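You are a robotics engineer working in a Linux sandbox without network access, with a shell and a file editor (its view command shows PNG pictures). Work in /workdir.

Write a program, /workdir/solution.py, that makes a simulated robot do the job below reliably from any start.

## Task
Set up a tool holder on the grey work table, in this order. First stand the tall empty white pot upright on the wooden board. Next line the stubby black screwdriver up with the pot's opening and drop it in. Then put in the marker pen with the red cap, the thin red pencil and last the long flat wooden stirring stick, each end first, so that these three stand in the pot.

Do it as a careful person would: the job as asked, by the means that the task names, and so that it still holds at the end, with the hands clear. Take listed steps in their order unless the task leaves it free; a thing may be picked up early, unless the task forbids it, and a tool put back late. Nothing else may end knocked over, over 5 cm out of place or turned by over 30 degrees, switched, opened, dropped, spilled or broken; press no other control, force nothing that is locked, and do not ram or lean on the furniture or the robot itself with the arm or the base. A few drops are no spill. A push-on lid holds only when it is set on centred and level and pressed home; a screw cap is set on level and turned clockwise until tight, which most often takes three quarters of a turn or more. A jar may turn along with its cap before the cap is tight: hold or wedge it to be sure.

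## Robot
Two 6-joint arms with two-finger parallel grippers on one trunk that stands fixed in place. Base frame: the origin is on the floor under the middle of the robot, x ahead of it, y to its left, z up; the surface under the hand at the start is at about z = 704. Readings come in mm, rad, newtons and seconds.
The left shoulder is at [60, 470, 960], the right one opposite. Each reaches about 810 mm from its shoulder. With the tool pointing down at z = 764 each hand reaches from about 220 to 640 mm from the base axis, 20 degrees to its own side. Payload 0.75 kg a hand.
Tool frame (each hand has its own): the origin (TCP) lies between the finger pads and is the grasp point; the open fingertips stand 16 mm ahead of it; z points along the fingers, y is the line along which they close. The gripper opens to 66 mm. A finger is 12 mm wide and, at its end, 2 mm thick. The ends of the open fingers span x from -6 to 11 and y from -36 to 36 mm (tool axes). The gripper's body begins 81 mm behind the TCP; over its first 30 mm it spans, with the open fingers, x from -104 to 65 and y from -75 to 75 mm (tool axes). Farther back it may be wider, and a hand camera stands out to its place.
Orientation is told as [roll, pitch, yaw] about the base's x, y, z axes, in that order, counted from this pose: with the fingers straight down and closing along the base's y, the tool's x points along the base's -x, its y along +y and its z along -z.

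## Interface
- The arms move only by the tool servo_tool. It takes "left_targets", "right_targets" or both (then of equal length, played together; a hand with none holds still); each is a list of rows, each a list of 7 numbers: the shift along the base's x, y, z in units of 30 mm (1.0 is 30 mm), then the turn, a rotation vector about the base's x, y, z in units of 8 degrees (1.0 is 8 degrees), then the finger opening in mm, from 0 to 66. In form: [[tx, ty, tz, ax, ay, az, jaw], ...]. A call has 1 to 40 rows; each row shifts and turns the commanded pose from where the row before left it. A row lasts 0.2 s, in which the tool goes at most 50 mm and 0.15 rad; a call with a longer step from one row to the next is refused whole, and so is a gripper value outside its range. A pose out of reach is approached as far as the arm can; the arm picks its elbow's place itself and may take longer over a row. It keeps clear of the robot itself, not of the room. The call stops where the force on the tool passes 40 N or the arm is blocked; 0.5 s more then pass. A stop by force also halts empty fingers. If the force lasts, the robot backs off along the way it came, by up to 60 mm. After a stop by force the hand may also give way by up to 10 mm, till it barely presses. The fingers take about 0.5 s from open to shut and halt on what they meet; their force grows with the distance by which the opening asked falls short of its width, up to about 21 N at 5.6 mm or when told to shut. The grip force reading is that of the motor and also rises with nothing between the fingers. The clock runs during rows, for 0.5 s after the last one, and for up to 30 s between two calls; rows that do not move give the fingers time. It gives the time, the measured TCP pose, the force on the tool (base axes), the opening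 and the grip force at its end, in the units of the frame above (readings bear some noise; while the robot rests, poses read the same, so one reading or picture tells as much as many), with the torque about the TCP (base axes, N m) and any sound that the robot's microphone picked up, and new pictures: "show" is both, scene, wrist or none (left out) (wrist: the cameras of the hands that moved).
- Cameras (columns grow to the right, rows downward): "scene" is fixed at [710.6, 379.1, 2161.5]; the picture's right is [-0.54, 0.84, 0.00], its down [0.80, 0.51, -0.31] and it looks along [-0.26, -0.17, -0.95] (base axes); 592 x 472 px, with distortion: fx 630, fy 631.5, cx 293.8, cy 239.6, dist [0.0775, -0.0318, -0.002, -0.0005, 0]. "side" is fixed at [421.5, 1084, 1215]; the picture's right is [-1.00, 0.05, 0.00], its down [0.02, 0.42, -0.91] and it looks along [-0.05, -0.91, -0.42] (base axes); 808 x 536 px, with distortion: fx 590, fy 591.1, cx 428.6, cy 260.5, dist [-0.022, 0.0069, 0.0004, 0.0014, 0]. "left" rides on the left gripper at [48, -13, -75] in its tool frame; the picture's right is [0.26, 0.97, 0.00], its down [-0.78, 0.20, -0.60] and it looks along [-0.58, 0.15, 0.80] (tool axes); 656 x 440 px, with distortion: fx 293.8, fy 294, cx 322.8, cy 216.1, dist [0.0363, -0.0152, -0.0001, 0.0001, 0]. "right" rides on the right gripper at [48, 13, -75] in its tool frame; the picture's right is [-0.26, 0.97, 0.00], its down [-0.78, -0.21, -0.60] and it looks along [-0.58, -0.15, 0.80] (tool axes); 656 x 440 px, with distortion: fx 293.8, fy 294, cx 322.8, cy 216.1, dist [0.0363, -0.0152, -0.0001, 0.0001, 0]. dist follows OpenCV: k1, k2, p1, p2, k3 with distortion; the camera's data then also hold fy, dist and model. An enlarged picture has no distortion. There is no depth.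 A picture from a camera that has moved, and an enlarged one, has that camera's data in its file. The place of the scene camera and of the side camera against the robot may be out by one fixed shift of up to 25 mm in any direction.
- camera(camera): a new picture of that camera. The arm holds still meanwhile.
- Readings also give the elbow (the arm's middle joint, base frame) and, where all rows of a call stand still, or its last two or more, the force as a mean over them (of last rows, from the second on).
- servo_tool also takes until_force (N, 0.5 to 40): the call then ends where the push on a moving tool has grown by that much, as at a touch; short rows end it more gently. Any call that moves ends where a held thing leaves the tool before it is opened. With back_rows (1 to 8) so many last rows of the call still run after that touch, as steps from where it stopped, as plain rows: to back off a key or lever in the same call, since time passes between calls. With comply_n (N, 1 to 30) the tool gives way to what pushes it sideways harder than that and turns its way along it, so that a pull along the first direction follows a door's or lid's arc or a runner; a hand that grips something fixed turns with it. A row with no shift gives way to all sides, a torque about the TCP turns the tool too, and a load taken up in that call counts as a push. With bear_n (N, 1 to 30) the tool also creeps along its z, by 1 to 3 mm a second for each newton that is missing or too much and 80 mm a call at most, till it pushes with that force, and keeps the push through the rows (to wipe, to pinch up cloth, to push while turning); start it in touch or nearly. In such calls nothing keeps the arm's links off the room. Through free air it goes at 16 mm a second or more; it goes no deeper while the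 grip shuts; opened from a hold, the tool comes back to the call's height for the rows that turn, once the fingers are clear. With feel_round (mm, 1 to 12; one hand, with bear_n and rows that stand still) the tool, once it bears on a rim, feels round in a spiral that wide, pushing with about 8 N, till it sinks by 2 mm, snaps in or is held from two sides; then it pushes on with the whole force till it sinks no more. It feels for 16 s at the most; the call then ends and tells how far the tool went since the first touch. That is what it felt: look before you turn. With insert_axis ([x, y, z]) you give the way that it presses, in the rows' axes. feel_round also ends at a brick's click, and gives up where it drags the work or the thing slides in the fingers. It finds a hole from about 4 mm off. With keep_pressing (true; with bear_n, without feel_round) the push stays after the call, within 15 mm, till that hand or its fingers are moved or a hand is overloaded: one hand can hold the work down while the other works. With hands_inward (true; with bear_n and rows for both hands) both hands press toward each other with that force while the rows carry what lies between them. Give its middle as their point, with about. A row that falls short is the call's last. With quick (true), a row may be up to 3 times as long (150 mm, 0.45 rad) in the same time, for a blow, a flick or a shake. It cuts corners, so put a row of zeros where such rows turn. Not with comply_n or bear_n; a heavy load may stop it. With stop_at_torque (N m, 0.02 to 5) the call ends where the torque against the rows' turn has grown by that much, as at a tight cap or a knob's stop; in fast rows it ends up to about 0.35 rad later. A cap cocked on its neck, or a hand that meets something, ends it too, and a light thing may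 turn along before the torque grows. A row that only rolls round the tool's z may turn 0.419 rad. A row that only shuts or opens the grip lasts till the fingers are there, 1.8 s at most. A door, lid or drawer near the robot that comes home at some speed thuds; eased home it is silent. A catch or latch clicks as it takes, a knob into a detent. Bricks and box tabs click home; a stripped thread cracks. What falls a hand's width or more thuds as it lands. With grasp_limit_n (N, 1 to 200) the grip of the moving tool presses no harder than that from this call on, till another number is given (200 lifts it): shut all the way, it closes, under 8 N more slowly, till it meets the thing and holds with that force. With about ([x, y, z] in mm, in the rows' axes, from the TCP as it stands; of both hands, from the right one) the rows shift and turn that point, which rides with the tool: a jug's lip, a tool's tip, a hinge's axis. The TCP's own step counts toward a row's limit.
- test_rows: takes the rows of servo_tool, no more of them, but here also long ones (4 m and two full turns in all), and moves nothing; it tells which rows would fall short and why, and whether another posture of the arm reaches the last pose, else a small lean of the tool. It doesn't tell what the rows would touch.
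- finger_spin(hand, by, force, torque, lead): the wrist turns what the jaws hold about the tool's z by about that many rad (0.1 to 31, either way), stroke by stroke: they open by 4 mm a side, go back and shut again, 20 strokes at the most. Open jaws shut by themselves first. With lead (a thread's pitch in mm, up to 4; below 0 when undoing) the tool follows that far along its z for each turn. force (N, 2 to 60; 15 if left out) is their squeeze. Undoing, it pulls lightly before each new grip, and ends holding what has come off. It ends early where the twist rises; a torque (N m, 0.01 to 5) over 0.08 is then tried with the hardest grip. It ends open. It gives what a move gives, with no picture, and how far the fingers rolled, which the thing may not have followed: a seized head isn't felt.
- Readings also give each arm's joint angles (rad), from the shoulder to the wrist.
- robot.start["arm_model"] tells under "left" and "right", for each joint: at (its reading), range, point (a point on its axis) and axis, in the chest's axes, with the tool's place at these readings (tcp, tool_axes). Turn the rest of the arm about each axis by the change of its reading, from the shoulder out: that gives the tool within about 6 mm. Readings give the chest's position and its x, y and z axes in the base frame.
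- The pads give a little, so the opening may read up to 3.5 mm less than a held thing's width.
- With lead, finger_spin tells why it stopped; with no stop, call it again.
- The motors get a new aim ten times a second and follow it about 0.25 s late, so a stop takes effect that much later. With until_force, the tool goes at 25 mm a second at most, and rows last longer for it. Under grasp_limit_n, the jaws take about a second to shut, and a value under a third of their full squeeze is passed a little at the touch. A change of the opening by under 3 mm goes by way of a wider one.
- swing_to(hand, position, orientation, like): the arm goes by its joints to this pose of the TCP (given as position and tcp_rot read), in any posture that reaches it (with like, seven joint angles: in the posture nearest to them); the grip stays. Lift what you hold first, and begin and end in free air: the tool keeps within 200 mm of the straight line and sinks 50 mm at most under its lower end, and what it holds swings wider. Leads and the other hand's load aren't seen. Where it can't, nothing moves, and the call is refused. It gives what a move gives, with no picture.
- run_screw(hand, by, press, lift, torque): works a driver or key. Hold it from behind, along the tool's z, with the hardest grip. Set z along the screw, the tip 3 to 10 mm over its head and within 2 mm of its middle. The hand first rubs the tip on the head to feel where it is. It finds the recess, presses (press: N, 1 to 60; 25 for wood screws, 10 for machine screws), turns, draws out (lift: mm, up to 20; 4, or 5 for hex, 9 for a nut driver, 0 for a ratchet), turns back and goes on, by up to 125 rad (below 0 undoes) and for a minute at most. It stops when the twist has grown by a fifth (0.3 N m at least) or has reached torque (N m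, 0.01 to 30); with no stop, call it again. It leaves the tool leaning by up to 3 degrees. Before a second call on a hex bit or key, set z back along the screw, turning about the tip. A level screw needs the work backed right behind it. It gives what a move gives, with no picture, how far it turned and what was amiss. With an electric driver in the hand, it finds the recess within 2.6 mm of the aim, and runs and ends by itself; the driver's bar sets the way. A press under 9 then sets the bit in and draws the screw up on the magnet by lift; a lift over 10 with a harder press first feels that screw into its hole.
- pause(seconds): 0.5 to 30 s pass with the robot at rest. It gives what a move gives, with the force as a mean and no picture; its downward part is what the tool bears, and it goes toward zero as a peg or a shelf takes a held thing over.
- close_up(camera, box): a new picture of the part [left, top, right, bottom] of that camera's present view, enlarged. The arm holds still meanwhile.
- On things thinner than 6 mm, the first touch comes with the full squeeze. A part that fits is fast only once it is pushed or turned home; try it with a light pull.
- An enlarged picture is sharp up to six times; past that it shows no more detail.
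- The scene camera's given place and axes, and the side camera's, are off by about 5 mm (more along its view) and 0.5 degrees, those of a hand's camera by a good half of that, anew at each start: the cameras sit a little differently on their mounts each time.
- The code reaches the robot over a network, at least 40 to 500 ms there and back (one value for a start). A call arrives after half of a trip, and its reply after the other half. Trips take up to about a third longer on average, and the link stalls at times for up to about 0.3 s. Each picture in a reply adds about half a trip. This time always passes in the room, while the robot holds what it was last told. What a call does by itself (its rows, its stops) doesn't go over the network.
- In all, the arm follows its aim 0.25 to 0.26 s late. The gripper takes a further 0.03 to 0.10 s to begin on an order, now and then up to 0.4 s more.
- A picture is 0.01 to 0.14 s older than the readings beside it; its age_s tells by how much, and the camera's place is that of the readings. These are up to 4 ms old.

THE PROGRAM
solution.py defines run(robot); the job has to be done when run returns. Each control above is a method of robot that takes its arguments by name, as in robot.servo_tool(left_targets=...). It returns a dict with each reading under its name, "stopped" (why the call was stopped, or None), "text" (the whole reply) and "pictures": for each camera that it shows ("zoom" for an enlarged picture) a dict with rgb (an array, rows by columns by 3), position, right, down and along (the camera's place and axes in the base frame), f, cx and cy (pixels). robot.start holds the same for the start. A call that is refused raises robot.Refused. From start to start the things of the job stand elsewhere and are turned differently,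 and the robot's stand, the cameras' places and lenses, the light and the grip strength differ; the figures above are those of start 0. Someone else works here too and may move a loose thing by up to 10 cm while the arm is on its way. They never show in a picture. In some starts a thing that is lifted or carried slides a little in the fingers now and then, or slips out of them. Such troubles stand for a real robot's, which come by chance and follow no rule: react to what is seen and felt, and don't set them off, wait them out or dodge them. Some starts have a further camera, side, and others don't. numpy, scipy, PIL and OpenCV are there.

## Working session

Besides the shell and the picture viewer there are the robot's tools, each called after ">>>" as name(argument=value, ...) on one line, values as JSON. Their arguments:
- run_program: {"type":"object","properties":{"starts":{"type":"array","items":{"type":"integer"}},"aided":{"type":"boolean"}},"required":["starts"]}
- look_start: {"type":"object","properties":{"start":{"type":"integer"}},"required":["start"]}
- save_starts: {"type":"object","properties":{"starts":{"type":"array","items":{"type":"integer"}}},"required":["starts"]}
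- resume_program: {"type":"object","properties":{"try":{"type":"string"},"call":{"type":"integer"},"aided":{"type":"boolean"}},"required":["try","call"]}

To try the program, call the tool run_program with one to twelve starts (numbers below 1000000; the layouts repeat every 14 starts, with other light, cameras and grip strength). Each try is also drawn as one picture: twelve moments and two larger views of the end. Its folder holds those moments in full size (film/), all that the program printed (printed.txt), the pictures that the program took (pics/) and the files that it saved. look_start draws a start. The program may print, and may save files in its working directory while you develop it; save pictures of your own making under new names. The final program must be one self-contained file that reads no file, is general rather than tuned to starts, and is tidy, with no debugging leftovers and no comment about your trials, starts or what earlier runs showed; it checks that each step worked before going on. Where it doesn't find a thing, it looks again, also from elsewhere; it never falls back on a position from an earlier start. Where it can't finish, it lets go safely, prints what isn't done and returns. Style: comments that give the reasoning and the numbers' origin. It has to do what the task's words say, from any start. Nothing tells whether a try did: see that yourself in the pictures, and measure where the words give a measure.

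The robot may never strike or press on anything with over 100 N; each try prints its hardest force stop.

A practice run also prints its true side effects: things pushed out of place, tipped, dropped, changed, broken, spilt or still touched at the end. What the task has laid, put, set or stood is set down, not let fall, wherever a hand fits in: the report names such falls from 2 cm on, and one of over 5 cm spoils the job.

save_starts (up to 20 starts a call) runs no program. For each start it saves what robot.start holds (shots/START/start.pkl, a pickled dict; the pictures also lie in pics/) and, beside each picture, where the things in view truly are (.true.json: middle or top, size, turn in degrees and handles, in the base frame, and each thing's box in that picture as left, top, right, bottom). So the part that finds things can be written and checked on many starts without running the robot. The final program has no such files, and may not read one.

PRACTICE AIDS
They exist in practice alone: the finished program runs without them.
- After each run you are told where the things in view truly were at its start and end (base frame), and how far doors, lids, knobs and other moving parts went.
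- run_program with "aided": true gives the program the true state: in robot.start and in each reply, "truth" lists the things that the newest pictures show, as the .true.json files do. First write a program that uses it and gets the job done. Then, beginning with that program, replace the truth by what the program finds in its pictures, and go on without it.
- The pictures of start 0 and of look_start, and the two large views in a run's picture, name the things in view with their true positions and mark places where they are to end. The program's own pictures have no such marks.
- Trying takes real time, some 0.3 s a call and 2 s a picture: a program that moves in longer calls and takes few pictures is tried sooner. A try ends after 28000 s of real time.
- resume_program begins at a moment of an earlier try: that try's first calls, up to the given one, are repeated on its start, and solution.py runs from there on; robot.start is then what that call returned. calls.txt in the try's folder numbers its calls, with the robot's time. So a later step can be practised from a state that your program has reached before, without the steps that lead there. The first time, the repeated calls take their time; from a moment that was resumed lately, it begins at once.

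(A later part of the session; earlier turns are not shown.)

```bash
cd /workdir; cat src/4_plan.py
```

```text
# ---------------------------------------------------------------------------------- planning

PARKED = np.array([-0.3, -0.5, 1.9, 0.0, 1.6, 0.0])     # folded up, out of the scene camera's way
CARRY_HEIGHT = 50.0         # of the pot's foot: clears anything that lies on the table
PINCH_DEPTH = 28.0          # of the fingertips below the rim
HOVER = 48.0                # of the fingertips for the last look, well over the joints' sag
JAW_PLAYS = ((13.0, 0.0), (7.0, 0.6))   # (gap beside a thing as the fingers come down, its cost)
RELEASE_PLAY = 6.0          # beside a thing as they let it go within the pot
FALLS = (0, 6, 12, 17, 30)  # heights over the pot's floor at which a thing may be let go
BACK_OFF = 35.0             # takes the fingertips past the thing that they have let go
SIGHT = unit(np.array([-0.4, 0.0, 1.0]))        # a sight line that passes clear of the fingers


def slanted(azimuth, slant):
    """Tool axes with the fingers slanted from straight down towards the camera's side."""
    return about_z(azimuth + np.pi) @ about_y(np.pi + slant)


def backed_off(tools):
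    return tools @ pose(position=-BACK_OFF * UP)


def cheapest(costs, count):
    order = np.argsort(costs)[:count]
    return order[np.isfinite(costs[order])]


class Room:
    """Where everything was last seen, and the space that this leaves."""

    def __init__(self, arms):
        self.shoulders = [arm.shoulder for arm in arms]
        self.board = None           # pose of its middle
        self.pot = None             # middle of its foot
        self.things = {}            # shape: pose of its middle
        self.failed = []            # tool poses at which a pinch has failed
        self.top = self.clutter = np.zeros((1, 1))      # maps of the work area, from map_table

    def map_table(self, view):
        """Note where the table top is, and where it shows something that is no part of the job."""
        bare, seen = view.plan_view(view.colours["table"], TABLE, WORK_AREA, MAP_CELL)
        bare = cv2.morphologyEx((bare > 0.5).astype(np.uint8), cv2.MORPH_OPEN, np.ones((5, 5)))
        self.top = cv2.fillConvexPoly(np.zeros_like(bare), cv2.convexHull(cv2.findNonZero(bare)), 1)
        cells = grid(*map(np.arange, bare.shape), [0]) * MAP_CELL + [*WORK_AREA[0], TABLE]
        # In a slanting view the pot and its shadow cover the table far beyond its foot.
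        known = ((self.from_things(cells) < 30) | (inside_board(self.board, cells) > -30)
                 | within(self.pot, 160)(cells)).reshape(bare.shape)
        odd = ((self.top > bare) & (seen > 0) & ~known).astype(np.float32)
        self.clutter = cv2.morphologyEx(odd, cv2.MORPH_OPEN, np.ones((4, 4)))

    @staticmethod
    def look_up(chart, points):
        cells = np.moveaxis((points[..., :2] - WORK_AREA[0]) / MAP_CELL, -1, 0)
        return map_coordinates(chart, cells, order=0)

    def on_open_table(self, points):
        return (self.look_up(self.top, points) > 0) & ~within(self.pot, POT_RIM_RADIUS)(points)

    def from_thing(self, shape, points):
        offset = points - self.things[shape][:3, 3]
        x = offset @ self.things[shape][:3, 0]
        square = np.abs(np.einsum("...i,...i", offset, offset) - x**2)
        return np.minimum.reduce([np.sqrt(square + (x - x.clip(start, end))**2) - radius
                                  for start, end, radius in shape.profile])

    def from_things(self, points, without=None):
        gaps = [self.from_thing(shape, points) for shape in self.things if shape is not without]
        return np.minimum.reduce(gaps + [np.full(points.shape[:-1], 1e3)])

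    def from_pot(self, points):
        if self.pot is None:
            return np.full(points.shape[:-1], 1e3)
        x, y, z = np.moveaxis(points - self.pot, -1, 0)
        return np.hypot(np.hypot(x, y) - wall_radius(z), shortfall(POT_HEIGHT, z)) - POT_WALL / 2

    def from_robot(self, points):
        x, y, z = np.moveaxis(points, -1, 0)
        plate = np.hypot(shortfall(PLATFORM_FRONT, x), shortfall(PLATFORM_TOP, z))
        return np.minimum.reduce([plate] + [np.hypot(x - s[0], y - s[1]) - 100
                                            for s in self.shoulders])

    def clearance(self, points, without=None):
        """Least distance of each set of points from all but the table and the board."""
        return np.minimum.reduce([self.from_things(points, without), self.from_pot(points),
                                  self.from_robot(points)]).min(axis=-1)

    def headroom(self, points):
        """Height over whatever lies flat, with unknown things taken as 120 mm tall."""
        unknown = TABLE + 120 * self.look_up(self.clutter, points)
        return points[..., 2] - np.maximum(support_height(self.board, points), unknown)

    def crowding(self, points):
        """Cost of reaching in among unknown things; never infinite, as they may be mere stains."""
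        return shortfall(self.headroom(points), -3).mean(axis=-1)

    def in_pot(self, shape):
        return (shape in self.things and
                np.linalg.norm(self.things[shape][:2, 3] - self.pot[:2]) < POT_RIM_RADIUS)

    def move_pot(self, pot):
        """Note a new place of the pot; what is in it goes along."""
        for shape in [s for s in self.things if self.pot is not None and self.in_pot(s)]:
            self.things[shape] = shifted(self.things[shape], pot - self.pot)
        self.pot = pot


def plan_route(arm, room, goal, load):
    """Joint waypoints to a goal: the direct way if clear, else with the arm raised at its ends.

    The margin of 75 mm covers the 30 to 40 mm by which the soft joints trail below their command,
    and the corners that they cut. Next to an end that is tighter, the gap only has to grow.
    """
    points = np.vstack([arm.hand_points(arm.jaw, 25), load])
    rise, routes = np.array([0.0, -1.0, 0, 0, 0, 0]), []
    for first, last in sorted(product((0, 0.1, 0.2, 0.35, 0.55), repeat=2), key=sum):
        corners = np.array([arm.joints, arm.joints + first * rise, goal + last * rise, goal])
        corners[1:3, 1] = corners[1:3, 1].clip(min=PARKED[1])
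        path = np.vstack([np.linspace(a, b, count) for a, b, count
                          in zip(corners, corners[1:], (10, 50, 10))])
        swept = transform(arm.tool_pose(path), points)
        gaps = np.minimum(room.clearance(swept), room.headroom(swept).min(axis=1))
        way = np.linalg.norm(np.diff(swept, axis=0), axis=-1).mean(axis=1)
        way = np.r_[0, np.cumsum(way)]
        wanted = np.minimum(gaps[0] + 0.3 * way, gaps[-1] + 0.3 * (way[-1] - way)).clip(max=79) - 4
        routes.append(((gaps - wanted).min(), corners))
        if routes[-1][0] >= 0:
            break
    spare, waypoints = max(routes, key=lambda route: route[0])
    if spare < -25:
        raise Setback("no clear way for the arm")
    return waypoints


def viewpoints(arm, room, target, distance):
    """Tool poses from which the hand's camera sees the target, with their costs."""
    axes = slanted(*grid(circle(24), np.arange(-28, 53, 10) * DEG).T)
    tools = pose(axes, target - axes @ (distance * SIGHT + arm.camera_mount[:3, 3]))
    points = transform(tools, arm.hand_points(OPEN, 25))
    free = np.minimum(room.clearance(points), room.headroom(points).min(axis=1))
    return tools, arm.strain(tools[None]) + tightness(free, 45, 70)


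def plan_look(arms, room, target, distance, unlike=None):
    """Arm and tool pose for a look at the target from above, if asked turned against a view."""
    options = []
    for arm, farther in product(arms, (0, 50, 100, 150)):
        tools, costs = viewpoints(arm, room, target, distance + farther)
        oblique = np.arccos(np.clip(-tools[:, 2, :3] @ SIGHT, -1, 1))
        detour = np.abs(arm.solve(tools) - arm.joints)
        costs = costs + (oblique / 0.35) ** 2 + 0.3 * detour.max(axis=1) + farther / 100
        if unlike is not None:      # so that the fingers hide other parts
            costs += 3 * (tools[:, :3, 1] @ unlike.camera[:3, 0]) ** 2
        options.append((costs.min(), arm, tools[costs.argmin()]))
    cost, arm, tool = min(options, key=lambda option: option[0])
    if np.isinf(cost):
        raise Setback("no viewpoint within reach")
    return arm, tool


def plan_calibration(arm, room, count=6):
    """Views of the board whose postures differ most, since that tells the joints' errors apart."""
    tools, costs = viewpoints(arm, room, room.board[:3, 3], 320)
    lowest = transform(tools, arm.hand_points(OPEN, 25))[..., 2].min(axis=1)
    postures = arm.solve(tools[(costs < 0.8) & (lowest > TABLE + POT_HEIGHT + 50)])
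    if len(postures) < count:
        raise Setback("the board is out of reach")
    weights = np.array([3, 3, 2, 2, 2, 1])      # evens out the joints' ranges over these views
    chosen = [postures[np.abs(postures[:, 3:] - arm.joints[3:]).max(axis=1).argmin()]]
    while len(chosen) < count:
        apart = np.linalg.norm((postures[:, None] - chosen) * weights, axis=-1).min(axis=1)
        chosen.append(postures[apart.argmax()])
    return sorted(chosen, key=lambda q: q[5])


def plan_pot(arms, room):
    """Arm and tool poses (from the pot's foot) at both ends of the move, and where it ends.

    The pot is too wide for the jaws, so they pinch its wall. Leaning the fingers within the
    wall's plane, or stopping short of the board's middle, adds reach where that is needed.
    """
    taper = np.arctan2(POT_RIM_RADIUS - POT_FLOOR_RADIUS, POT_HEIGHT - POT_FLOOR)
    where, flip, lean, spin, short = grid(circle(24), [-1, 1], np.arange(-30, 31, 15) * DEG,
                                          np.arange(-90, 91, 30) * DEG, [0, 12, 24]).T
    axes = about_y(np.pi + taper) @ about_z(flip * np.pi / 2) @ about_y(lean)
    height = POT_HEIGHT - PINCH_DEPTH
    grips = pose(axes, [wall_radius(height), 0, height] - FINGERTIP[2] * axes[..., 2])
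    first, last = pose(about_z(where)) @ grips, pose(about_z(where + spin)) @ grips
    options = []
    for arm in arms:
        middle = room.board[:3, 3] + BOARD[2] / 2 * UP
        targets = middle + short[:, None] * unit((arm.shoulder - middle) * [1, 1, 0])
        path = np.array([shifted(tools, place + rise * UP) for rise in (0, CARRY_HEIGHT + 25)
                         for tools, place in ((first, room.pot), (last, targets))])
        costs = arm.strain(path) + 2 * lean**2 + 0.1 * spin**2 + short / 30
        for i in cheapest(costs, 150):
            points = transform(path[:2, i], arm.hand_points(OPEN, 25))
            options.append((costs[i] + room.crowding(points).sum()
                            + tightness(room.from_robot(points).min(), 15, 50)
                            + tightness(room.from_things(points).min(), 0, 20),
                            arm, first[i], last[i], targets[i]))
    if not options or np.isinf(min(option[0] for option in options)):
        raise Setback("no arm reaches both the pot and the board")
    return min(options, key=lambda option: option[0])[1:]


def stances(shape):
    """Poses in which a thing may be let go, +x end first, in a pot at the origin; with costs."""
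    if shape is SCREWDRIVER:
        # In the opening, with its handle over the middle and as low as the hand allows. Tilted
        # by 20 degrees it lands with its tip near the wall and has room to lie down.
        heights, axis = np.arange(100, 171, 10), heading(0.0, 20 * DEG)
        middles = heights[:, None] * UP - shape.grip * axis
        return along(middles, np.tile(-axis, (len(heights), 1))), (heights - 100) / 40
    # With its foot on the floor and its top just short of the wall. Leaning by about 17 degrees
    # and squarely to the wall, it does not slide off. It has to be let go past the tilt at which
    # it would still stand on its end, or it may rock back and topple across the pot.
    askew = [0] if shape is MARKER else [-12, 0, 12]        # the round marker would roll off
    x, y, gap = grid(np.arange(-12, 37, 6), askew, [3, 6, 9, 14]).T
    foot, azimuth = np.c_[x, y], np.zeros(len(x))
    lean = lean_angle(shape, foot, azimuth)
    tilt = lean - gap / POT_HEIGHT
    costs = (((lean - 17 * DEG) / (14 * DEG)) ** 2 + np.abs(gap - 6) / 30 + np.abs(y) / 60
             + 2 * ramp(tilt - shape.height / shape.length, 8 * DEG, -3 * DEG) ** 2)
    return standing(shape, np.zeros(3), foot, azimuth, tilt, 1), costs


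def places_in_pot(shape, room):
    """The stances, the turns round the pot's axis, and the cost of each pair of these."""
    poses, costs = stances(shape)
    turns = pose(about_z(circle(24)), room.pot)
    if shape is SCREWDRIVER:
        # It will lie across the floor with its handle on the side that it leans to. The side
        # away from the marker's arm has to stay free: there that arm stands the marker best.
        marker = room.things.get(MARKER, turns[0])[:3, 3]
        shoulder = min(room.shoulders, key=lambda point: np.linalg.norm(point - marker))
        away = unit((room.pot - shoulder) * [1, 1, 0])
        return poses, turns, costs[:, None] + 3 * ramp(turns[:, :3, 0] @ away, -0.4, 1) ** 2
    centres, radii = shape.spheres()
    points = transform(turns @ poses[:, None], centres)
    way_down = np.array([points + rise * UP for rise in range(0, 150, 10)])
    costs = np.tile(costs[:, None], len(turns))
    for other in filter(room.in_pot, TOOLS):
        # The hand is good to about 5 mm. What stands gets twice the berth, as a touch upsets it.
        gaps = (room.from_thing(other, way_down) - radii).min(axis=(0, -1))
        costs += 5 * tightness(gaps, -6, 14 if other is SCREWDRIVER else 30)
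    return poses, turns, costs - costs.min(initial=1e3)


@dataclass
class Grip:
    """A way to hold a long thing."""
    arm: Arm
    shape: Shape
    end: int                # +1 or -1: the end that goes in first
    tool: np.ndarray        # the tool's pose in the thing's frame
    bend: int               # of the wrist, which cannot change while the thing is held
    cost: float

    @property
    def load(self):
        """Points along the held thing, in the tool frame."""
        return transform(np.linalg.inv(self.tool), self.shape.spheres()[0])

    def approach(self, place):
        """Tool poses over the lying thing: at the pinch, just above it, and for the last look."""
        rises = 0, self.shape.height / 2 + 15, self.shape.height / 2 + HOVER
        return np.array([shifted(place @ self.tool, rise * UP) for rise in rises])

    def opening(self, room, place):
        """Cost of coming down over the lying thing, and the opening of the jaws to do it with."""
        path, options = self.approach(place), []
        for play, cost in JAW_PLAYS:
            jaw = self.shape.width + 2 * play
            points = transform(path, self.arm.hand_points(jaw, 11))
            # Fingers that land on the board's edge can still take a thing that stands out above it.
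            for margin, penalty in ((7, 2.0), (1, 4.0 if self.shape.height > BOARD[2] else np.inf)):
                cost += penalty if np.any(support_height(room.board, points[0], margin)
                                          > points[0, :, 2].clip(min=TABLE) + 5) else 0
            options.append((cost + room.crowding(points[0])
                            + 3 * tightness(room.clearance(points, self.shape).min(), -1, 16), jaw))
        return min(options)

    def picking_cost(self, room, place):
        path = self.approach(place)
        failures = sum(np.linalg.norm((tool - path[0]) * [50, 50, 50, 1]) < 45 for tool in room.failed)
        cost = self.cost + self.arm.strain(path, self.bend) + 2 * failures
        return cost + self.opening(room, place)[0] if np.isfinite(cost) else cost

    def foot_height(self, tool):
        foot = np.array([[self.end * self.shape.length / 2, 0, 0]])
        return transform(tool @ np.linalg.inv(self.tool), foot)[..., 0, 2]

    def over_rim(self, room, release):
        """The pose straight above the release pose at which the thing's foot clears the rim."""
        rise = room.pot[2] + POT_HEIGHT + 35 - self.foot_height(release)
        return shifted(release, np.multiply.outer(rise, UP))


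def all_grips(arms, shape):
    """Flipped, the camera looks along the table rather than down on it, which is second best.
    Leaning the hand sideways adds reach but lifts one fingertip, which is the last resort."""
    grips, ends = [], (1,) if shape is SCREWDRIVER else (1, -1)
    for arm, end, (rank, slant), flipped, lean in product(arms, ends, enumerate(shape.slants),
                                                          (0, 1), (0, -1, 1)):
        axes = slanted(np.pi * (end < 0), slant * DEG)
        tip = np.array([-end * shape.grip, 0, shape.grip_height - shape.height / 2])
        tool = (pose(turn([lean * 15 * DEG, 0, 0])) @ pose(axes, tip - axes @ FINGERTIP)
                @ pose(about_z(np.pi * flipped)))
        cost = 0.2 * rank + 0.5 * flipped + 1.5 * abs(lean)
        grips += [Grip(arm, shape, end, tool, bend, cost) for bend in (1, -1)]
    return grips


def plan_release(room, grip, fall, poses, turns, costs):
    """Cheapest tool pose that puts the held thing `fall` above one of the places, with its cost."""
    hand = grip.arm.hand_points(grip.shape.width + 2 * RELEASE_PLAY, 11)
    # Only the short marker takes the fingertips into the pot, as near to the wall as itself.
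    leeway = 6 * (hand[:, 2] > -10) * (grip.shape is MARKER)
    rolls = turn(np.multiply.outer(circle(24), [1.0, 0, 0])) @ about_z(np.pi * (grip.end < 0))
    useful = cheapest(costs.min(axis=1), 45)
    tools = shifted(poses[useful, None] @ pose(rolls) @ grip.tool, fall * UP)
    # The pot is round, so the hand's gap to it is the same for all turns.
    gaps = (room.from_pot(transform(tools, hand) + room.pot) + leeway).min(axis=-1)
    stance, roll = np.nonzero(gaps >= 8)
    if not len(stance):
        return np.inf, None
    tools = (turns @ tools[stance, roll, None]).reshape(-1, 4, 4)
    # With its edge to the rim, the flat stick would twist round and fall across the pot.
    edge_on = 5 * np.sin(circle(24)) ** 2 * (grip.shape is STICK)
    costs = (costs[useful[stance]] + (2 * tightness(gaps, 8, 14) + edge_on)[stance, roll, None]).ravel()
    path = np.array([tools, backed_off(tools), grip.over_rim(room, tools)])
    costs = costs + grip.arm.strain(path, grip.bend)
    best = np.inf, None
    for i in cheapest(costs, 400):
        if costs[i] < best[0]:
            points = transform(np.array([*path[:2, i], shifted(tools[i], 25 * UP)]), hand)
            gap = min(room.from_things(points, grip.shape).min(), room.from_robot(points).min(),
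                      room.from_pot(points[1:]).min() + 8)
            best = min(best, (costs[i] + 3 * tightness(gap, 4, 20), tools[i]), key=lambda b: b[0])
    return best


def plan_grip(arms, room, shape):
    """The grip that is best for picking a thing up and letting it go: cost, grip, release pose."""
    options, places = [], places_in_pot(shape, room)
    for grip in all_grips(arms, shape):
        cost = grip.picking_cost(room, room.things[shape])
        # Only where the hand does not fit in is a thing let go above the floor.
        options += [(cost + 1.2 * (fall / 10) ** 1.5, grip, fall) for fall in FALLS]
    best = np.inf, None, None
    for cost, grip, fall in sorted(options, key=lambda option: option[0]):
        if cost + 0.3 < best[0]:
            more, release = plan_release(room, grip, fall, *places)
            if cost + more < best[0]:
                best = cost + more, grip, release
    return best


def plan_regrip(arms, room, shape):
    """Where to lay an awkward thing so as to grip it better: cost, the grip till there, place."""
    here, grips = room.things[shape], all_grips(arms, shape)
    x, y, azimuth = grid(*[np.arange(-256, 257, 32) + at for at in here[:2, 3]], circle(18)).T
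    spots = lying(shape, None)(np.c_[x, y, azimuth])
    patch = transform(spots, grid(np.linspace(-1, 1, 9) * (shape.length / 2 + 20), [-40, 0, 40], [0]))
    spots = spots[(room.on_open_table(patch) & (room.headroom(patch) > 0)
                   & (inside_board(room.board, patch) < 0)).all(axis=1)
                  & (room.clearance(patch, shape) > 15)]
    places = places_in_pot(shape, room)
    reach = np.array([grip.arm.strain(grip.approach(spots), grip.bend) for grip in grips]).T
    first = reach + [grip.picking_cost(room, here) - grip.cost for grip in grips]
    second = reach + [grip.cost + plan_release(room, grip, 0, *places)[0] if grip.cost < 1 else np.inf
                      for grip in grips]
    costs = (first.min(axis=1) + second.min(axis=1)
             + np.linalg.norm(spots[:, :3, 3] - here[:3, 3], axis=1) / 200
             + 0.3 * (1 - spots[:, :3, 0] @ here[:3, 0]))
    best = np.inf, None, None
    for i in cheapest(costs, 40):
        pair = first[i].argmin(), second[i].argmin()
        cramped = sum(grips[k].picking_cost(room, spots[i]) - grips[k].cost - reach[i, k] for k in pair)
        best = min(best, (costs[i] + cramped, grips[pair[0]], spots[i]), key=lambda b: b[0])
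    return best
```

```bash
cd /workdir; cat src/5_job.py; cat dev/harness.py dev/build.sh
```

```text
# --------------------------------------------------------------------------------------- job

SECTIONS = [np.array([450.0, y, TABLE]) for y in (-150, 150, -450, 450)]    # cover the work area
NOTHING = np.zeros((0, 3))
ATTEMPTS = 8
AWKWARD = 2.5           # a plan that costs more has some gap or joint at its very limit
LEAST_SIGHTINGS = 4     # of the board by each arm: six numbers each, for its twelve errors
SCENE_ERROR = 12.0      # a smaller shift in the scene camera's view does not mean that a thing moved

# Expected sizes of the errors to be calibrated. The task gives 2 to 6 degrees at the hand in all
# and some 3 mm and 0.3 degrees for its camera; the wrist's joints take the largest share.
JOINT_SPREAD = np.array([1.2, 1.0, 1.2, 2.5, 2.0, 1.0]) * DEG
MOUNT_SPREAD = np.array([3.0, 3.0, 3.0, 0.4 * DEG, 0.4 * DEG, 0.4 * DEG])


def fit_arms(sightings, board):
    """Set the arms' errors so that the sightings agree on one board, and return that board."""
    arms = list(dict.fromkeys(arm for arm, *_ in sightings))

    def apply(x):
        for arm, errors in zip(arms, x[3:].reshape(-1, 12)):
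            arm.offsets = errors[:6] * JOINT_SPREAD
            arm.camera_error = nudge(errors[6:] * MOUNT_SPREAD)
        return board @ pose(about_z(0.1 * x[2]), [50 * x[0], 50 * x[1], 0])

    def misses(x):
        fitted, pixels = apply(x), []
        for arm, joints, camera, view, edges in sightings:
            view.camera = arm.true_camera(camera, joints)
            pixels.append(edge_misses(view, fitted, edges))
        return pixels

    while all(sum(arm is sighting[0] for sighting in sightings) >= LEAST_SIGHTINGS for arm in arms):
        # The edge points of one picture share its error, so each counts as 4 pixels uncertain.
        x = least_squares(lambda x: np.r_[np.concatenate(misses(x)) / 4, x],
                          np.zeros(3 + 12 * len(arms)), loss="soft_l1").x
        misfits = [np.percentile(np.abs(pixels), 75) for pixels in misses(x)]
        note('calib',np.array(misfits))
        if max(misfits) < 3:
            return apply(x)
        del sightings[np.argmax(misfits)]
    raise Setback("the views of the board disagree")


class Job:
    def __init__(self, robot):
        self.robot = robot
        self.arms = [Arm(robot, side) for side in ("left", "right")]
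        self.room = Room(self.arms)
        self.scene_fix = np.eye(4)      # from the scene camera's given pose to its true one
        self.overview = None
        self.lifted = set()
        self.troubles = Setback, robot.Refused

    # Moving about and looking.

    def travel(self, arm, goal, load=NOTHING):
        """Take one arm to a posture; the other is parked first, so they cannot meet."""
        for other in self.arms:
            if other is not arm and goal is not PARKED:
                self.travel(other, PARKED)
        if np.abs(goal - arm.joints).max() < (0.15 if goal is PARKED else 0.02):
            return
        route = plan_route(arm, self.room, goal, load)
        for last, waypoint in zip(route, route[1:]):
            if np.abs(waypoint - last).max() > 0.01:
                arm.swing(waypoint)

    def scene_view(self, around=None, reach=230):
        """The scene camera's whole picture, or a close-up that reaches so far round a point."""
        if around is None:
            picture = self.robot.camera(camera="scene")["pictures"]["scene"]
        else:
            whole = self.overview
            half = reach * whole.focal[0] / np.linalg.norm(around - whole.camera[:3, 3])
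            middle = np.clip(whole.project(around), half, whole.size - half)
            box = np.r_[middle - half, middle + half].astype(int).tolist()
            picture = self.robot.close_up(camera="scene", box=box)["pictures"]["zoom"]
        solids = [solid for arm in self.arms for solid in arm.solids()]
        return View(picture, self.scene_fix @ camera_pose(picture), solids, self.room.board)

    def hand_view(self, arm):
        picture = self.robot.camera(camera=arm.side)["pictures"][arm.side]
        camera = arm.true_camera(camera_pose(picture), arm.joints - arm.offsets)
        return View(picture, camera, arm.fingers(), self.room.board)

    def look_at(self, target, distance, unlike=None):
        arm, tool = plan_look(self.arms, self.room, target, distance, unlike)
        self.travel(arm, arm.solve(tool))
        return self.hand_view(arm)

    def table_views(self):
        """Ever closer views of the whole work area, for as long as the caller looks on."""
        yield self.overview
        for section in SECTIONS:
            yield self.scene_view(section)
        for section in SECTIONS:
            yield self.look_at(section, 420)

    def park(self):
        for arm in self.arms:
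            self.travel(arm, PARKED)

    def take_overview(self):
        self.park()
        self.overview = self.scene_view()

    def survey(self):
        """Note where the board, the pot, the loose things and any clutter are now."""
        room = self.room
        self.take_overview()
        for view in self.table_views():
            strength, pot = find_pot(view, room.board, WORK_AREA)
            note('survey pot',strength,pot)
            if strength > 0.6:
                break
        else:
            raise Setback("the pot is not to be seen upright")
        if room.pot is None or np.linalg.norm(pot - room.pot) > SCENE_ERROR:
            room.move_pot(pot)
        self.recheck_board(self.overview, room.pot)
        room.map_table(self.overview)
        for shape in TOOLS:
            if not room.in_pot(shape):
                score, place = find_lying(shape, [self.overview], room.board, room.on_open_table)
                note('survey',shape.name,score,None if place is None else place[:3,3])
                room.things.pop(shape, None)
                if score > 0.45:
                    room.things[shape] = place
        room.map_table(self.overview)

    def recheck_board(self, view, pot):
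        """Note the board's new place if a scene view shows it moved; returns its shift."""
        room, view = self.room, copy(view)
        view.seen = view.seen.copy()
        view.hide([pot + np.vstack([wall_radius(z) * heading(circle(16)) + z * UP
                                    for z in (0, POT_HEIGHT)])])
        score, board = find_lying(BOARD_SHAPE, [view], None, within(room.board[:3, 3], 200))
        note('board check',score,agreement(BOARD_SHAPE, [view], room.board[None]),None if board is None else board[:3,3])
        if score < max(0.4, agreement(BOARD_SHAPE, [view], room.board[None])[0] + 0.2):
            return np.zeros(3)
        shift, room.board = board[:3, 3] - room.board[:3, 3], board
        return shift

    def recheck_pot(self):
        """See that the pot has not been moved, while a hand is over it and may hide most of it.

        A move counts only if the rim shows clearly elsewhere and is missing at the old place.
        """
        room = self.room
        view = self.scene_view(room.pot + POT_HEIGHT * UP)
        rim = room.pot + POT_HEIGHT * UP + POT_RIM_RADIUS * heading(circle(36))
        in_sight = view.sample(view.seen, view.project(rim), 0).mean()
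        (here, _), (there, pot) = (find_pot(view, room.board, room.pot[:2] + [[-reach], [reach]])
                                   for reach in (SCENE_ERROR, 110))
        note('hover pot',in_sight,here,there,pot,room.pot)
        if in_sight > 0.2 and there > 0.6 and here < min(2 * in_sight, 1) * (there - 0.3):
            room.move_pot(pot)
            raise Setback("the pot is not where it was")

    def refind_pot(self, view, reach):
        """Update the pot's place from a close view of it."""
        room = self.room
        strength, pot = find_pot(view, room.board, room.pot[:2] + [[-reach], [reach]])
        note('refind pot',strength,pot)
        if strength < 0.4:
            raise Setback("the pot is not where it was")
        room.move_pot(pot)

    # The steps.

    def calibrate(self):
        """Learn the errors of both arms and of the scene camera from views of the board."""
        room = self.room
        self.take_overview()
        for view in self.table_views():
            score, rough = find_lying(BOARD_SHAPE, [view], None, in_work_area)
            if score > 0.5:
                break
        else:
            raise Setback("the board is not to be seen")
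        room.board = rough
        room.board = fit_arms(sum(map(self.sight_board, self.arms), []), rough)
        note('board',room.board[:3,3],np.degrees(np.arctan2(room.board[1,0],room.board[0,0])))
        self.take_overview()
        view = self.scene_view(room.board[:3, 3])
        score, seen = refind_lying(BOARD_SHAPE, [view], None, rough, 30)
        if score < 0.5 or np.linalg.norm(seen[:3, 3] - rough[:3, 3]) > SCENE_ERROR:
            raise Setback("the board is not where it was")
        # So small a board tells nothing of the camera's tilt, which is left as given.
        traced, _ = trace_board(view, seen, [15, 15, 15, 0, 0, 0.01])
        self.scene_fix = room.board @ np.linalg.inv(traced) @ self.scene_fix

    def sight_board(self, arm):
        """The board's edges as one arm sees them from several postures, with its plain readings."""
        rough, sightings = self.room.board, []
        arm.offsets, arm.camera_error = np.zeros(6), np.eye(4)
        for posture in plan_calibration(arm, self.room):
            self.travel(arm, posture)
            view = self.hand_view(arm)
            score, seen = refind_lying(BOARD_SHAPE, [view], None, rough, 60)
            if score > 0.3:
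                _, edges = trace_board(view, seen, [10, 10, 10, 0.05, 0.05, 0.05])
                if len(edges) > 45:
                    sightings.append((arm, arm.joints, view.camera, view, edges))
        if len(sightings) < LEAST_SIGHTINGS:
            raise Setback("too few views of the board")
        return sightings

    def pot_is_on_board(self):
        return inside_board(self.room.board, self.room.pot) > POT_FLOOR_RADIUS + 3

    def stand_pot(self):
        room = self.room
        self.survey()
        self.refind_pot(self.look_at(room.pot + POT_HEIGHT * UP, 230), 120)
        if self.pot_is_on_board():
            return
        arm, first, last, target = plan_pot(self.arms, room)
        above = (PINCH_DEPTH + HOVER) * UP
        pinch = shifted(first, room.pot)
        self.travel(arm, arm.solve(shifted(pinch, above)))
        arm.settle(shifted(pinch, above), 5)
        self.refind_pot(self.hand_view(arm), 15)
        pinch = shifted(first, room.pot)
        arm.jaw = 44.0
        arm.settle(shifted(pinch, (PINCH_DEPTH + 10) * UP))
        if arm.lower(pinch) > 12:
            raise Setback("the fingers met the pot's rim")
        arm.set_jaw(0.0)
        if not arm.holding:
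            raise Setback("the fingers missed the pot")
        last = last @ np.linalg.inv(pinch) @ arm.tool       # the grip as it has turned out
        pinch = arm.tool
        try:
            target = self.carry_pot(arm, last, target)
        except self.troubles:
            if arm.holding:
                arm.settle(shifted(pinch, CARRY_HEIGHT * UP), 4, 20)
                arm.settle(shifted(pinch, 15 * UP))
                arm.lower(pinch, 4)
            raise
        arm.set_jaw(44.0, 4)
        room.move_pot(target)
        arm.settle(shifted(arm.tool, above), 20)
        arm.set_jaw(OPEN)
        self.refind_pot(self.look_at(room.pot + POT_HEIGHT * UP, 230), 120)
        if not self.pot_is_on_board():
            raise Setback("the pot does not stand on the board")

    def carry_pot(self, arm, grip, target):
        """Lift the pinched pot over to the board and set it down; returns where."""
        arm.settle(shifted(arm.tool, CARRY_HEIGHT * UP), 6, 8)
        over = (CARRY_HEIGHT - BOARD[2]) * UP
        arm.settle(shifted(grip, target + over), 6, 20)
        if self.recheck_board(self.scene_view(target), target + over).any():
            raise Setback("the board is not where it was")
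        arm.settle(shifted(grip, target + 22 * UP))
        note('set down',arm.lower(shifted(grip, target), 4))
        return target

    def locate(self, shape):
        """Find a thing on the table and make sure of it from close by."""
        room = self.room
        for view in self.table_views():
            score, place = find_lying(shape, [view], room.board, room.on_open_table)
            if score > 0.4:
                near = within(place[:3, 3], 110 + shape.length / 2)
                close = self.look_at(place[:3, 3], 230)
                score, place = find_lying(shape, [close], room.board,
                                          lambda points: near(points) & room.on_open_table(points))
                note('close look',shape.name,score,None if place is None else (place[:3,3],place[:3,0]))
                if score > 0.55:
                    room.things[shape] = place
                    return
        raise Setback(f"the {shape.name} is not to be seen")

    def pick_up(self, grip):
        """Take a last look, pinch the thing and lift it; returns where it lay."""
        room, arm, shape = self.room, grip.arm, grip.shape
        self.grip = grip  # DEV
        place = room.things[shape]
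        pinch, _, hover = grip.approach(place)
        self.travel(arm, arm.solve(hover, grip.bend))
        arm.settle(hover, 5)
        score, seen = refind_lying(shape, [self.hand_view(arm)], room.board, place, 0)
        note('low look',score,(np.linalg.inv(place)@seen)[:3,3],(np.linalg.inv(place)@seen)[1,0])
        if score < 0.3:
            raise Setback(f"the {shape.name} is not where it was")
        # From here one end is out of sight, so the place along its length is kept as it was.
        place = shifted(seen, seen[:3, 0] * (seen[:3, 0] @ (place[:3, 3] - seen[:3, 3])))
        pinch, above, hover = grip.approach(place)
        _, arm.jaw = grip.opening(room, place)
        arm.settle(above)
        room.failed.append(pinch)       # until it has worked
        # Fingertips that belong on the table feel for it, as heights are only good to 5 mm.
        tip = transform(pinch, FINGERTIP[None])[0]
        beyond = 7 if tip[2] < support_height(room.board, tip) + 3 else 0
        left = arm.lower(pinch, beyond)
        if abs(pinch[2, 1]) > 0.1:      # a leaning hand gets lower once its fingers are closer
            arm.set_jaw(shape.width + 8)
            left = arm.lower(pinch, beyond)
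        note('touch',left,(np.linalg.inv(pinch)@arm.tool)[:3,3],arm.jaw)
        if left > 8 + support_height(room.board, tip, arm.jaw / 2) - support_height(room.board, tip):
            raise Setback(f"the fingers did not get down beside the {shape.name}")
        arm.set_jaw(0.0)
        note('width',arm.opening)
        if abs(arm.opening + 2 - shape.width) > 0.2 * shape.width + 2:      # the pads give 2 mm
            raise Setback(f"the fingers missed the {shape.name}")
        room.failed.pop()
        del room.things[shape]
        arm.settle(hover, 12, 8)
        self.hand_view(arm)  # DEV
        return place

    def lay_down(self, grip, place):
        pinch, above, hover = grip.approach(place)
        self.travel(grip.arm, grip.arm.solve(hover, grip.bend), grip.load)
        grip.arm.settle(above, 4)
        grip.arm.lower(pinch, 3)
        self.let_go()

    def choose_grip(self, shape):
        """A grip on the thing and where to let go; if it lies badly, it is first laid better."""
        self.locate(shape)
        cost, grip, release = plan_grip(self.arms, self.room, shape)
        if cost > AWKWARD:
            better, first_grip, spot = plan_regrip(self.arms, self.room, shape)
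            note('REGRIP?',cost,better,None if spot is None else (spot[:3,3],spot[:3,0]))
            if better + 1.0 < cost:
                self.pick_up(first_grip)
                self.lay_down(first_grip, spot)
                self.survey()
                self.locate(shape)
                cost, grip, release = plan_grip(self.arms, self.room, shape)
        if grip is None:
            raise Setback(f"no grip on the {shape.name} is within reach")
        P=release@np.linalg.inv(grip.tool)  # DEV
        note('PLAN',shape.name,grip.arm.side,'cost %.2f'%cost,'end',grip.end,'slant %.0f lean %.0f'%tuple(np.degrees(np.arcsin((self.room.things[shape]@grip.tool)[2,:2]))),'goal',P[:3,3],P[:3,0])
        return grip, release

    def put_in(self, shape):
        room = self.room
        self.survey()
        if not self.pot_is_on_board():
            self.stand_pot()
        if shape in self.lifted and self.inspect(shape):    # it may have slipped into the pot
            return
        grip, release = self.choose_grip(shape)
        arm, place = grip.arm, self.pick_up(grip)
        self.lifted.add(shape)
        try:
            self.lower_into_pot(grip, release)
        except self.troubles:
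            if arm.holding:
                self.lay_down(grip, place)
            raise
        peek(self,arm,'down')  # DEV
        arm.set_jaw(shape.width + 2 * RELEASE_PLAY, 3)
        peek(self,arm,'open')  # DEV
        room.things[shape] = arm.tool @ np.linalg.inv(grip.tool)
        # Rising comes first, or the fingertips might hook the rim on their way back.
        arm.rise(5)
        arm.line(shifted(backed_off(arm.tool), 5 * UP), 6)
        arm.line(shifted(arm.tool, 45 * UP))
        peek(self,arm,'clear')  # DEV
        arm.set_jaw(OPEN)
        if not self.inspect(shape):
            raise Setback(f"the {shape.name} is not to be seen in the pot")

    def lower_into_pot(self, grip, release):
        room, arm = self.room, grip.arm
        hover = grip.over_rim(room, release)
        self.travel(arm, arm.solve(hover, grip.bend), grip.load)
        arm.settle(hover, 5)
        self.recheck_pot()
        self.hand_view(arm)  # DEV
        arm.settle(shifted(hover, -20 * UP), 3)
        arm.settle(shifted(release, 40 * UP), 3, 7)
        to_floor = grip.foot_height(release) < room.pot[2] + POT_FLOOR + 5
        left = arm.lower(release, 5 if to_floor else 0)
        note('insert',left,arm.tool[:3,3]-release[:3,3])
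        if not arm.holding:
            raise Setback(f"the {grip.shape.name} has slipped out")
        if left > 22:
            arm.settle(hover, 10)
            raise Setback(f"the {grip.shape.name} met something on its way down")

    def inspect(self, newest):
        """Look into the pot and note how its contents stand; tells if the newest is among them."""
        room, view = self.room, None
        room.things.pop(newest, None)
        for _ in range(2):
            view = self.look_at(room.pot + POT_HEIGHT * UP, 230, unlike=view)
            self.refind_pot(view, 120)
            for shape in TOOLS[:TOOLS.index(newest) + 1]:
                score, place = find_in_pot(shape, view, room.pot, room.things.get(shape))
                note('in pot',shape.name,score,place[:3,3],place[:3,0])
                if score > 0.48:
                    room.things[shape] = place
            if room.in_pot(newest):
                return True
        return False

    def let_go(self):
        """Open the fingers gently and take the hand up out of the way."""
        for arm in self.arms:
            if arm.jaw < OPEN:
                arm.set_jaw(max(arm.jaw, min(arm.opening + 2 * RELEASE_PLAY, OPEN)), 3)
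                with suppress(*self.troubles):
                    arm.line(shifted(arm.tool, 90 * UP))
                    arm.set_jaw(OPEN)


def run(robot):
    job = Job(robot)
    steps = [("calibrating", job.calibrate), ("standing the pot on the board", job.stand_pot)]
    steps += [(f"putting in the {shape.name}", partial(job.put_in, shape)) for shape in TOOLS]
    for index, (name, step) in enumerate(steps):
        for _ in range(ATTEMPTS):
            try:
                note('=====',name)
                step()
                break
            except job.troubles as trouble:
                print(f"Setback while {name}: {trouble}")
                note(f"!!!!! {name}: {trouble}")
                job.let_go()
        else:
            print("Not done:", "; ".join(name for name, _ in steps[index:]))
            break
    with suppress(*job.troubles):
        job.park()

# ---- development harness (not part of the final program)
import pickle as _pickle, builtins as _builtins, traceback as _traceback
_LOG=[]; _NOTES=open('notes.txt','w')
np.set_printoptions(precision=2,suppress=True,linewidth=170)
def note(*a): print(*a,file=_NOTES,flush=True)
def _push(h,r):
    a=copy([a for a in _JOB[-1].arms if a.side==h][0]); a.reading=r; return a.push
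def _short(t): return '%s %s y%s t%s %s;'%(t['name'].split()[-1][:5],np.array(t['centre']).astype(int),t.get('yaw'),t.get('tilt'),np.array(t.get('foot_top_z',[])).astype(int))
def peek(job,arm,tag):
    job.hand_view(arm)
    note('PEEK',tag,*[_short(t) for t in _LOG[-1][2].get('truth') or [] if 'board' not in t['name'] and 'centre' in t and np.hypot(*(t['centre'][:2]-job.room.pot[:2]))<110])
class _Proxy:
    def __init__(s,r):
        s._r=r; s.Refused=r.Refused; s.start={k:v for k,v in r.start.items() if k!='truth'}; _LOG.append(('start',{},r.start))
    def __getattr__(s,n):
        def call(**k):
            try: r=getattr(s._r,n)(**k)
            except s._r.Refused as e:
                _LOG.append((n,k,{'refused':str(e)})); note('#%d'%(len(_LOG)-1),n,'REFUSED',e,np.array(k.get('like',[]))); raise
            _LOG.append((n,k,r))
            h=k.get('hand') or ('left' if 'left_targets' in k else 'right' if 'right_targets' in k else None)
            if h: note('  #%d'%(len(_LOG)-1),n,h[0],len(k.get(h+'_targets',[])),'t%.1f'%r['t'],np.array(r[h+'_position']).round(0),np.delete(r[h+'_joint angles'],2),'F',np.array(r[h+'_ft_force']).round(0),'P%.1f'%_push(h,r),'w',r[h+'_gripper_width'],(r['stopped'] or '').replace('; the commanded pose now lies on the row\'s line, as far along as the tool got','').replace('the force on the tool changed by as much as was asked','TOUCH'),'OUTOFREACH' if 'out of reach' in r['text'] else '')
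            else: note('  #%d'%(len(_LOG)-1),n,k)
            return {a:b for a,b in r.items() if a!='truth'}
        return call
_VIEWS=[]; _init=View.__init__; _JOB=[]; _jinit=Job.__init__
def _job_init(s,r): _jinit(s,r); _JOB.append(s)
Job.__init__=_job_init
def _view_init(s,picture,camera,solids=(),board=None):
    import sys; _init(s,picture,camera,solids,board); f=sys._getframe(2); stack=[]
    while f and f.f_code.co_name!='run': stack.append(f.f_code.co_name); f=f.f_back
    r=_JOB[-1].room
    _VIEWS.append(dict(call=len(_LOG)-1,picture=picture,camera=camera,solids=solids,board=board,stack=stack,pot=r.pot,things={k.name:v for k,v in r.things.items()},truth=_LOG[-1][2].get('truth'),offsets=[a.offsets for a in _JOB[-1].arms]))
    g=getattr(_JOB[-1],'grip',None); tr=_LOG[-1][2].get('truth') or []
    for t in tr:
        if g is not None and g.arm.jaw==0 and g.shape.name in t['name']:
            P=g.arm.tool@np.linalg.inv(g.tool); R=g.arm.tool[:3,:3]
            note('HELD',t['name'],'middle off (tool axes)',(np.array(t['centre'])-P[:3,3])@R,'tilt',t.get('tilt'),'expected %.0f'%np.degrees(np.arcsin(abs(P[2,0]))),'z',t.get('foot_top_z'))
        if 'inspect' in stack and any(k.name in t['name'] for k in TOOLS) and np.hypot(*(t['centre'][:2]-r.pot[:2]))<90 or t['name']=='mixing pot' and ('inspect' in stack or 'carry_pot' in stack):
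            note('TRUE',t['name'],t['centre'],'yaw',t.get('yaw'),'tilt',t.get('tilt'),t.get('foot_top_z'))
View.__init__=_view_init
_STATES=[]; _RESUME=None
def _wrap(name):
    f=getattr(Job,name)
    def g(s,*a):
        global _RESUME
        key=a[0].name if a else name
        if _RESUME:
            if _RESUME['key']!=key: return
            st,_RESUME=_RESUME,None
            for arm,(o,c,m) in zip(s.arms,st['arms']): arm.offsets,arm.camera_error,arm.camera_mount=o,c,m
            by={t.name:t for t in TOOLS}
            s.scene_fix=st['fix']; s.room.board=st['board']; s.room.pot=st['pot']; s.room.things={by[k]:v for k,v in st['things'].items()}; s.lifted={by[k] for k in st['lifted']}
        _STATES.append(dict(key=key,call=sum('refused' not in r for _,_,r in _LOG)-1,arms=[(x.offsets,x.camera_error,x.camera_mount) for x in s.arms],fix=s.scene_fix,board=s.room.board,pot=s.room.pot,things={k.name:v for k,v in s.room.things.items()},lifted=[k.name for k in s.lifted]))
        note('STATE',len(_STATES)-1,key,'call',_STATES[-1]['call'])
        return f(s,*a)
    setattr(Job,name,g)
for _n in ('calibrate','stand_pot','put_in'): _wrap(_n)
_run=run
def run(robot):
    try: _run(_Proxy(robot))
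    except Exception: note(_traceback.format_exc()); raise
    finally:
        _pickle.dump(_STATES,open('states.pkl','wb'))
        for v in _VIEWS: v['picture']=dict(v['picture'],rgb=cv2.imencode('.jpg',np.asarray(v['picture']['rgb'])[:,:,::-1],[cv2.IMWRITE_JPEG_QUALITY,96,cv2.IMWRITE_JPEG_SAMPLING_FACTOR,cv2.IMWRITE_JPEG_SAMPLING_FACTOR_444])[1])
        _pickle.dump(([(n,k,{a:b for a,b in r.items() if a!='pictures'}) for n,k,r in _LOG],_VIEWS),open('log.pkl','wb'))
cd /workdir; cat src/[0-9]_*.py dev/harness.py > solution.py; python3 -c "import ast;ast.parse(open('/workdir/solution.py').read())"
```

```bash
cd /workdir; cat dev/n.sh dev/s.sh dev/ed.py dev/track.py
```

```text
# n.sh run from-pattern [lines]
cut -c1-${W:-165} /workdir/runs/$1/notes.txt | grep -v "swing_to [lr] 0" | grep -v "camera {" | grep -v "^survey" | grep -v "^board check" | sed 's/servo_tool //; s/  */ /g' | awk "/$2/{p=1} p" | head -${3:-60}
# s.sh run...
for r in "$@"; do echo == $r; grep "PLAN\|^insert\|PEEK\|!!!!\|^hover pot" /workdir/runs/$r/notes.txt | awk '/PLAN marker/{p=1} p' | sed 's/\(pot \[[^]]*\]\)[^;]*; /\1 /; s/screw \(\[[^]]*\] y[^ ]*\)[^;]*; /s\1 /; s/  */ /g; s/\.0 / /g' | cut -c1-190 | grep -v "PEEK open\|^hover"; done
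def sub(f,a,b):
    s=open(f).read(); assert s.count(a)==1,(f,a,s.count(a)); open(f,'w').write(s.replace(a,b))
def between(f,a,b,new):
    s=open(f).read(); i=s.index(a); j=s.index(b,i) if b else len(s); open(f,'w').write(s[:i]+new+s[j:])
B,A,V,P,J=['/workdir/src/'+n for n in('1_base.py','2_arm.py','3_vision.py','4_plan.py','5_job.py')]
import sys,pickle,numpy as np
log,V=pickle.load(open('/workdir/runs/%s/log.pkl'%sys.argv[1],'rb')); last={}
st={v['call']:v['stack'] for v in V}
for i,(n,k,r) in enumerate(log):
    if i not in st or i<int(sys.argv[2]): continue
    out=[]
    for t in r.get('truth') or []:
        if 'centre' not in t or 'lifter' in t['name']: continue
        key=(tuple(int(x) for x in t['centre']),t.get('yaw'),t.get('tilt'))
        if last.get(t['name'])!=key: out.append('%s %s'%(t['name'].split()[-1],key)); last[t['name']]=key
    print(i,k.get('camera'),'/'.join(st[i][:2]),'pen seen' if any('marker' in t['name'] for t in r.get('truth') or []) else '',*out)
```

```bash
cd /workdir; sh dev/build.sh; cp -r src bak/src_016
```

```text
(no output)
```

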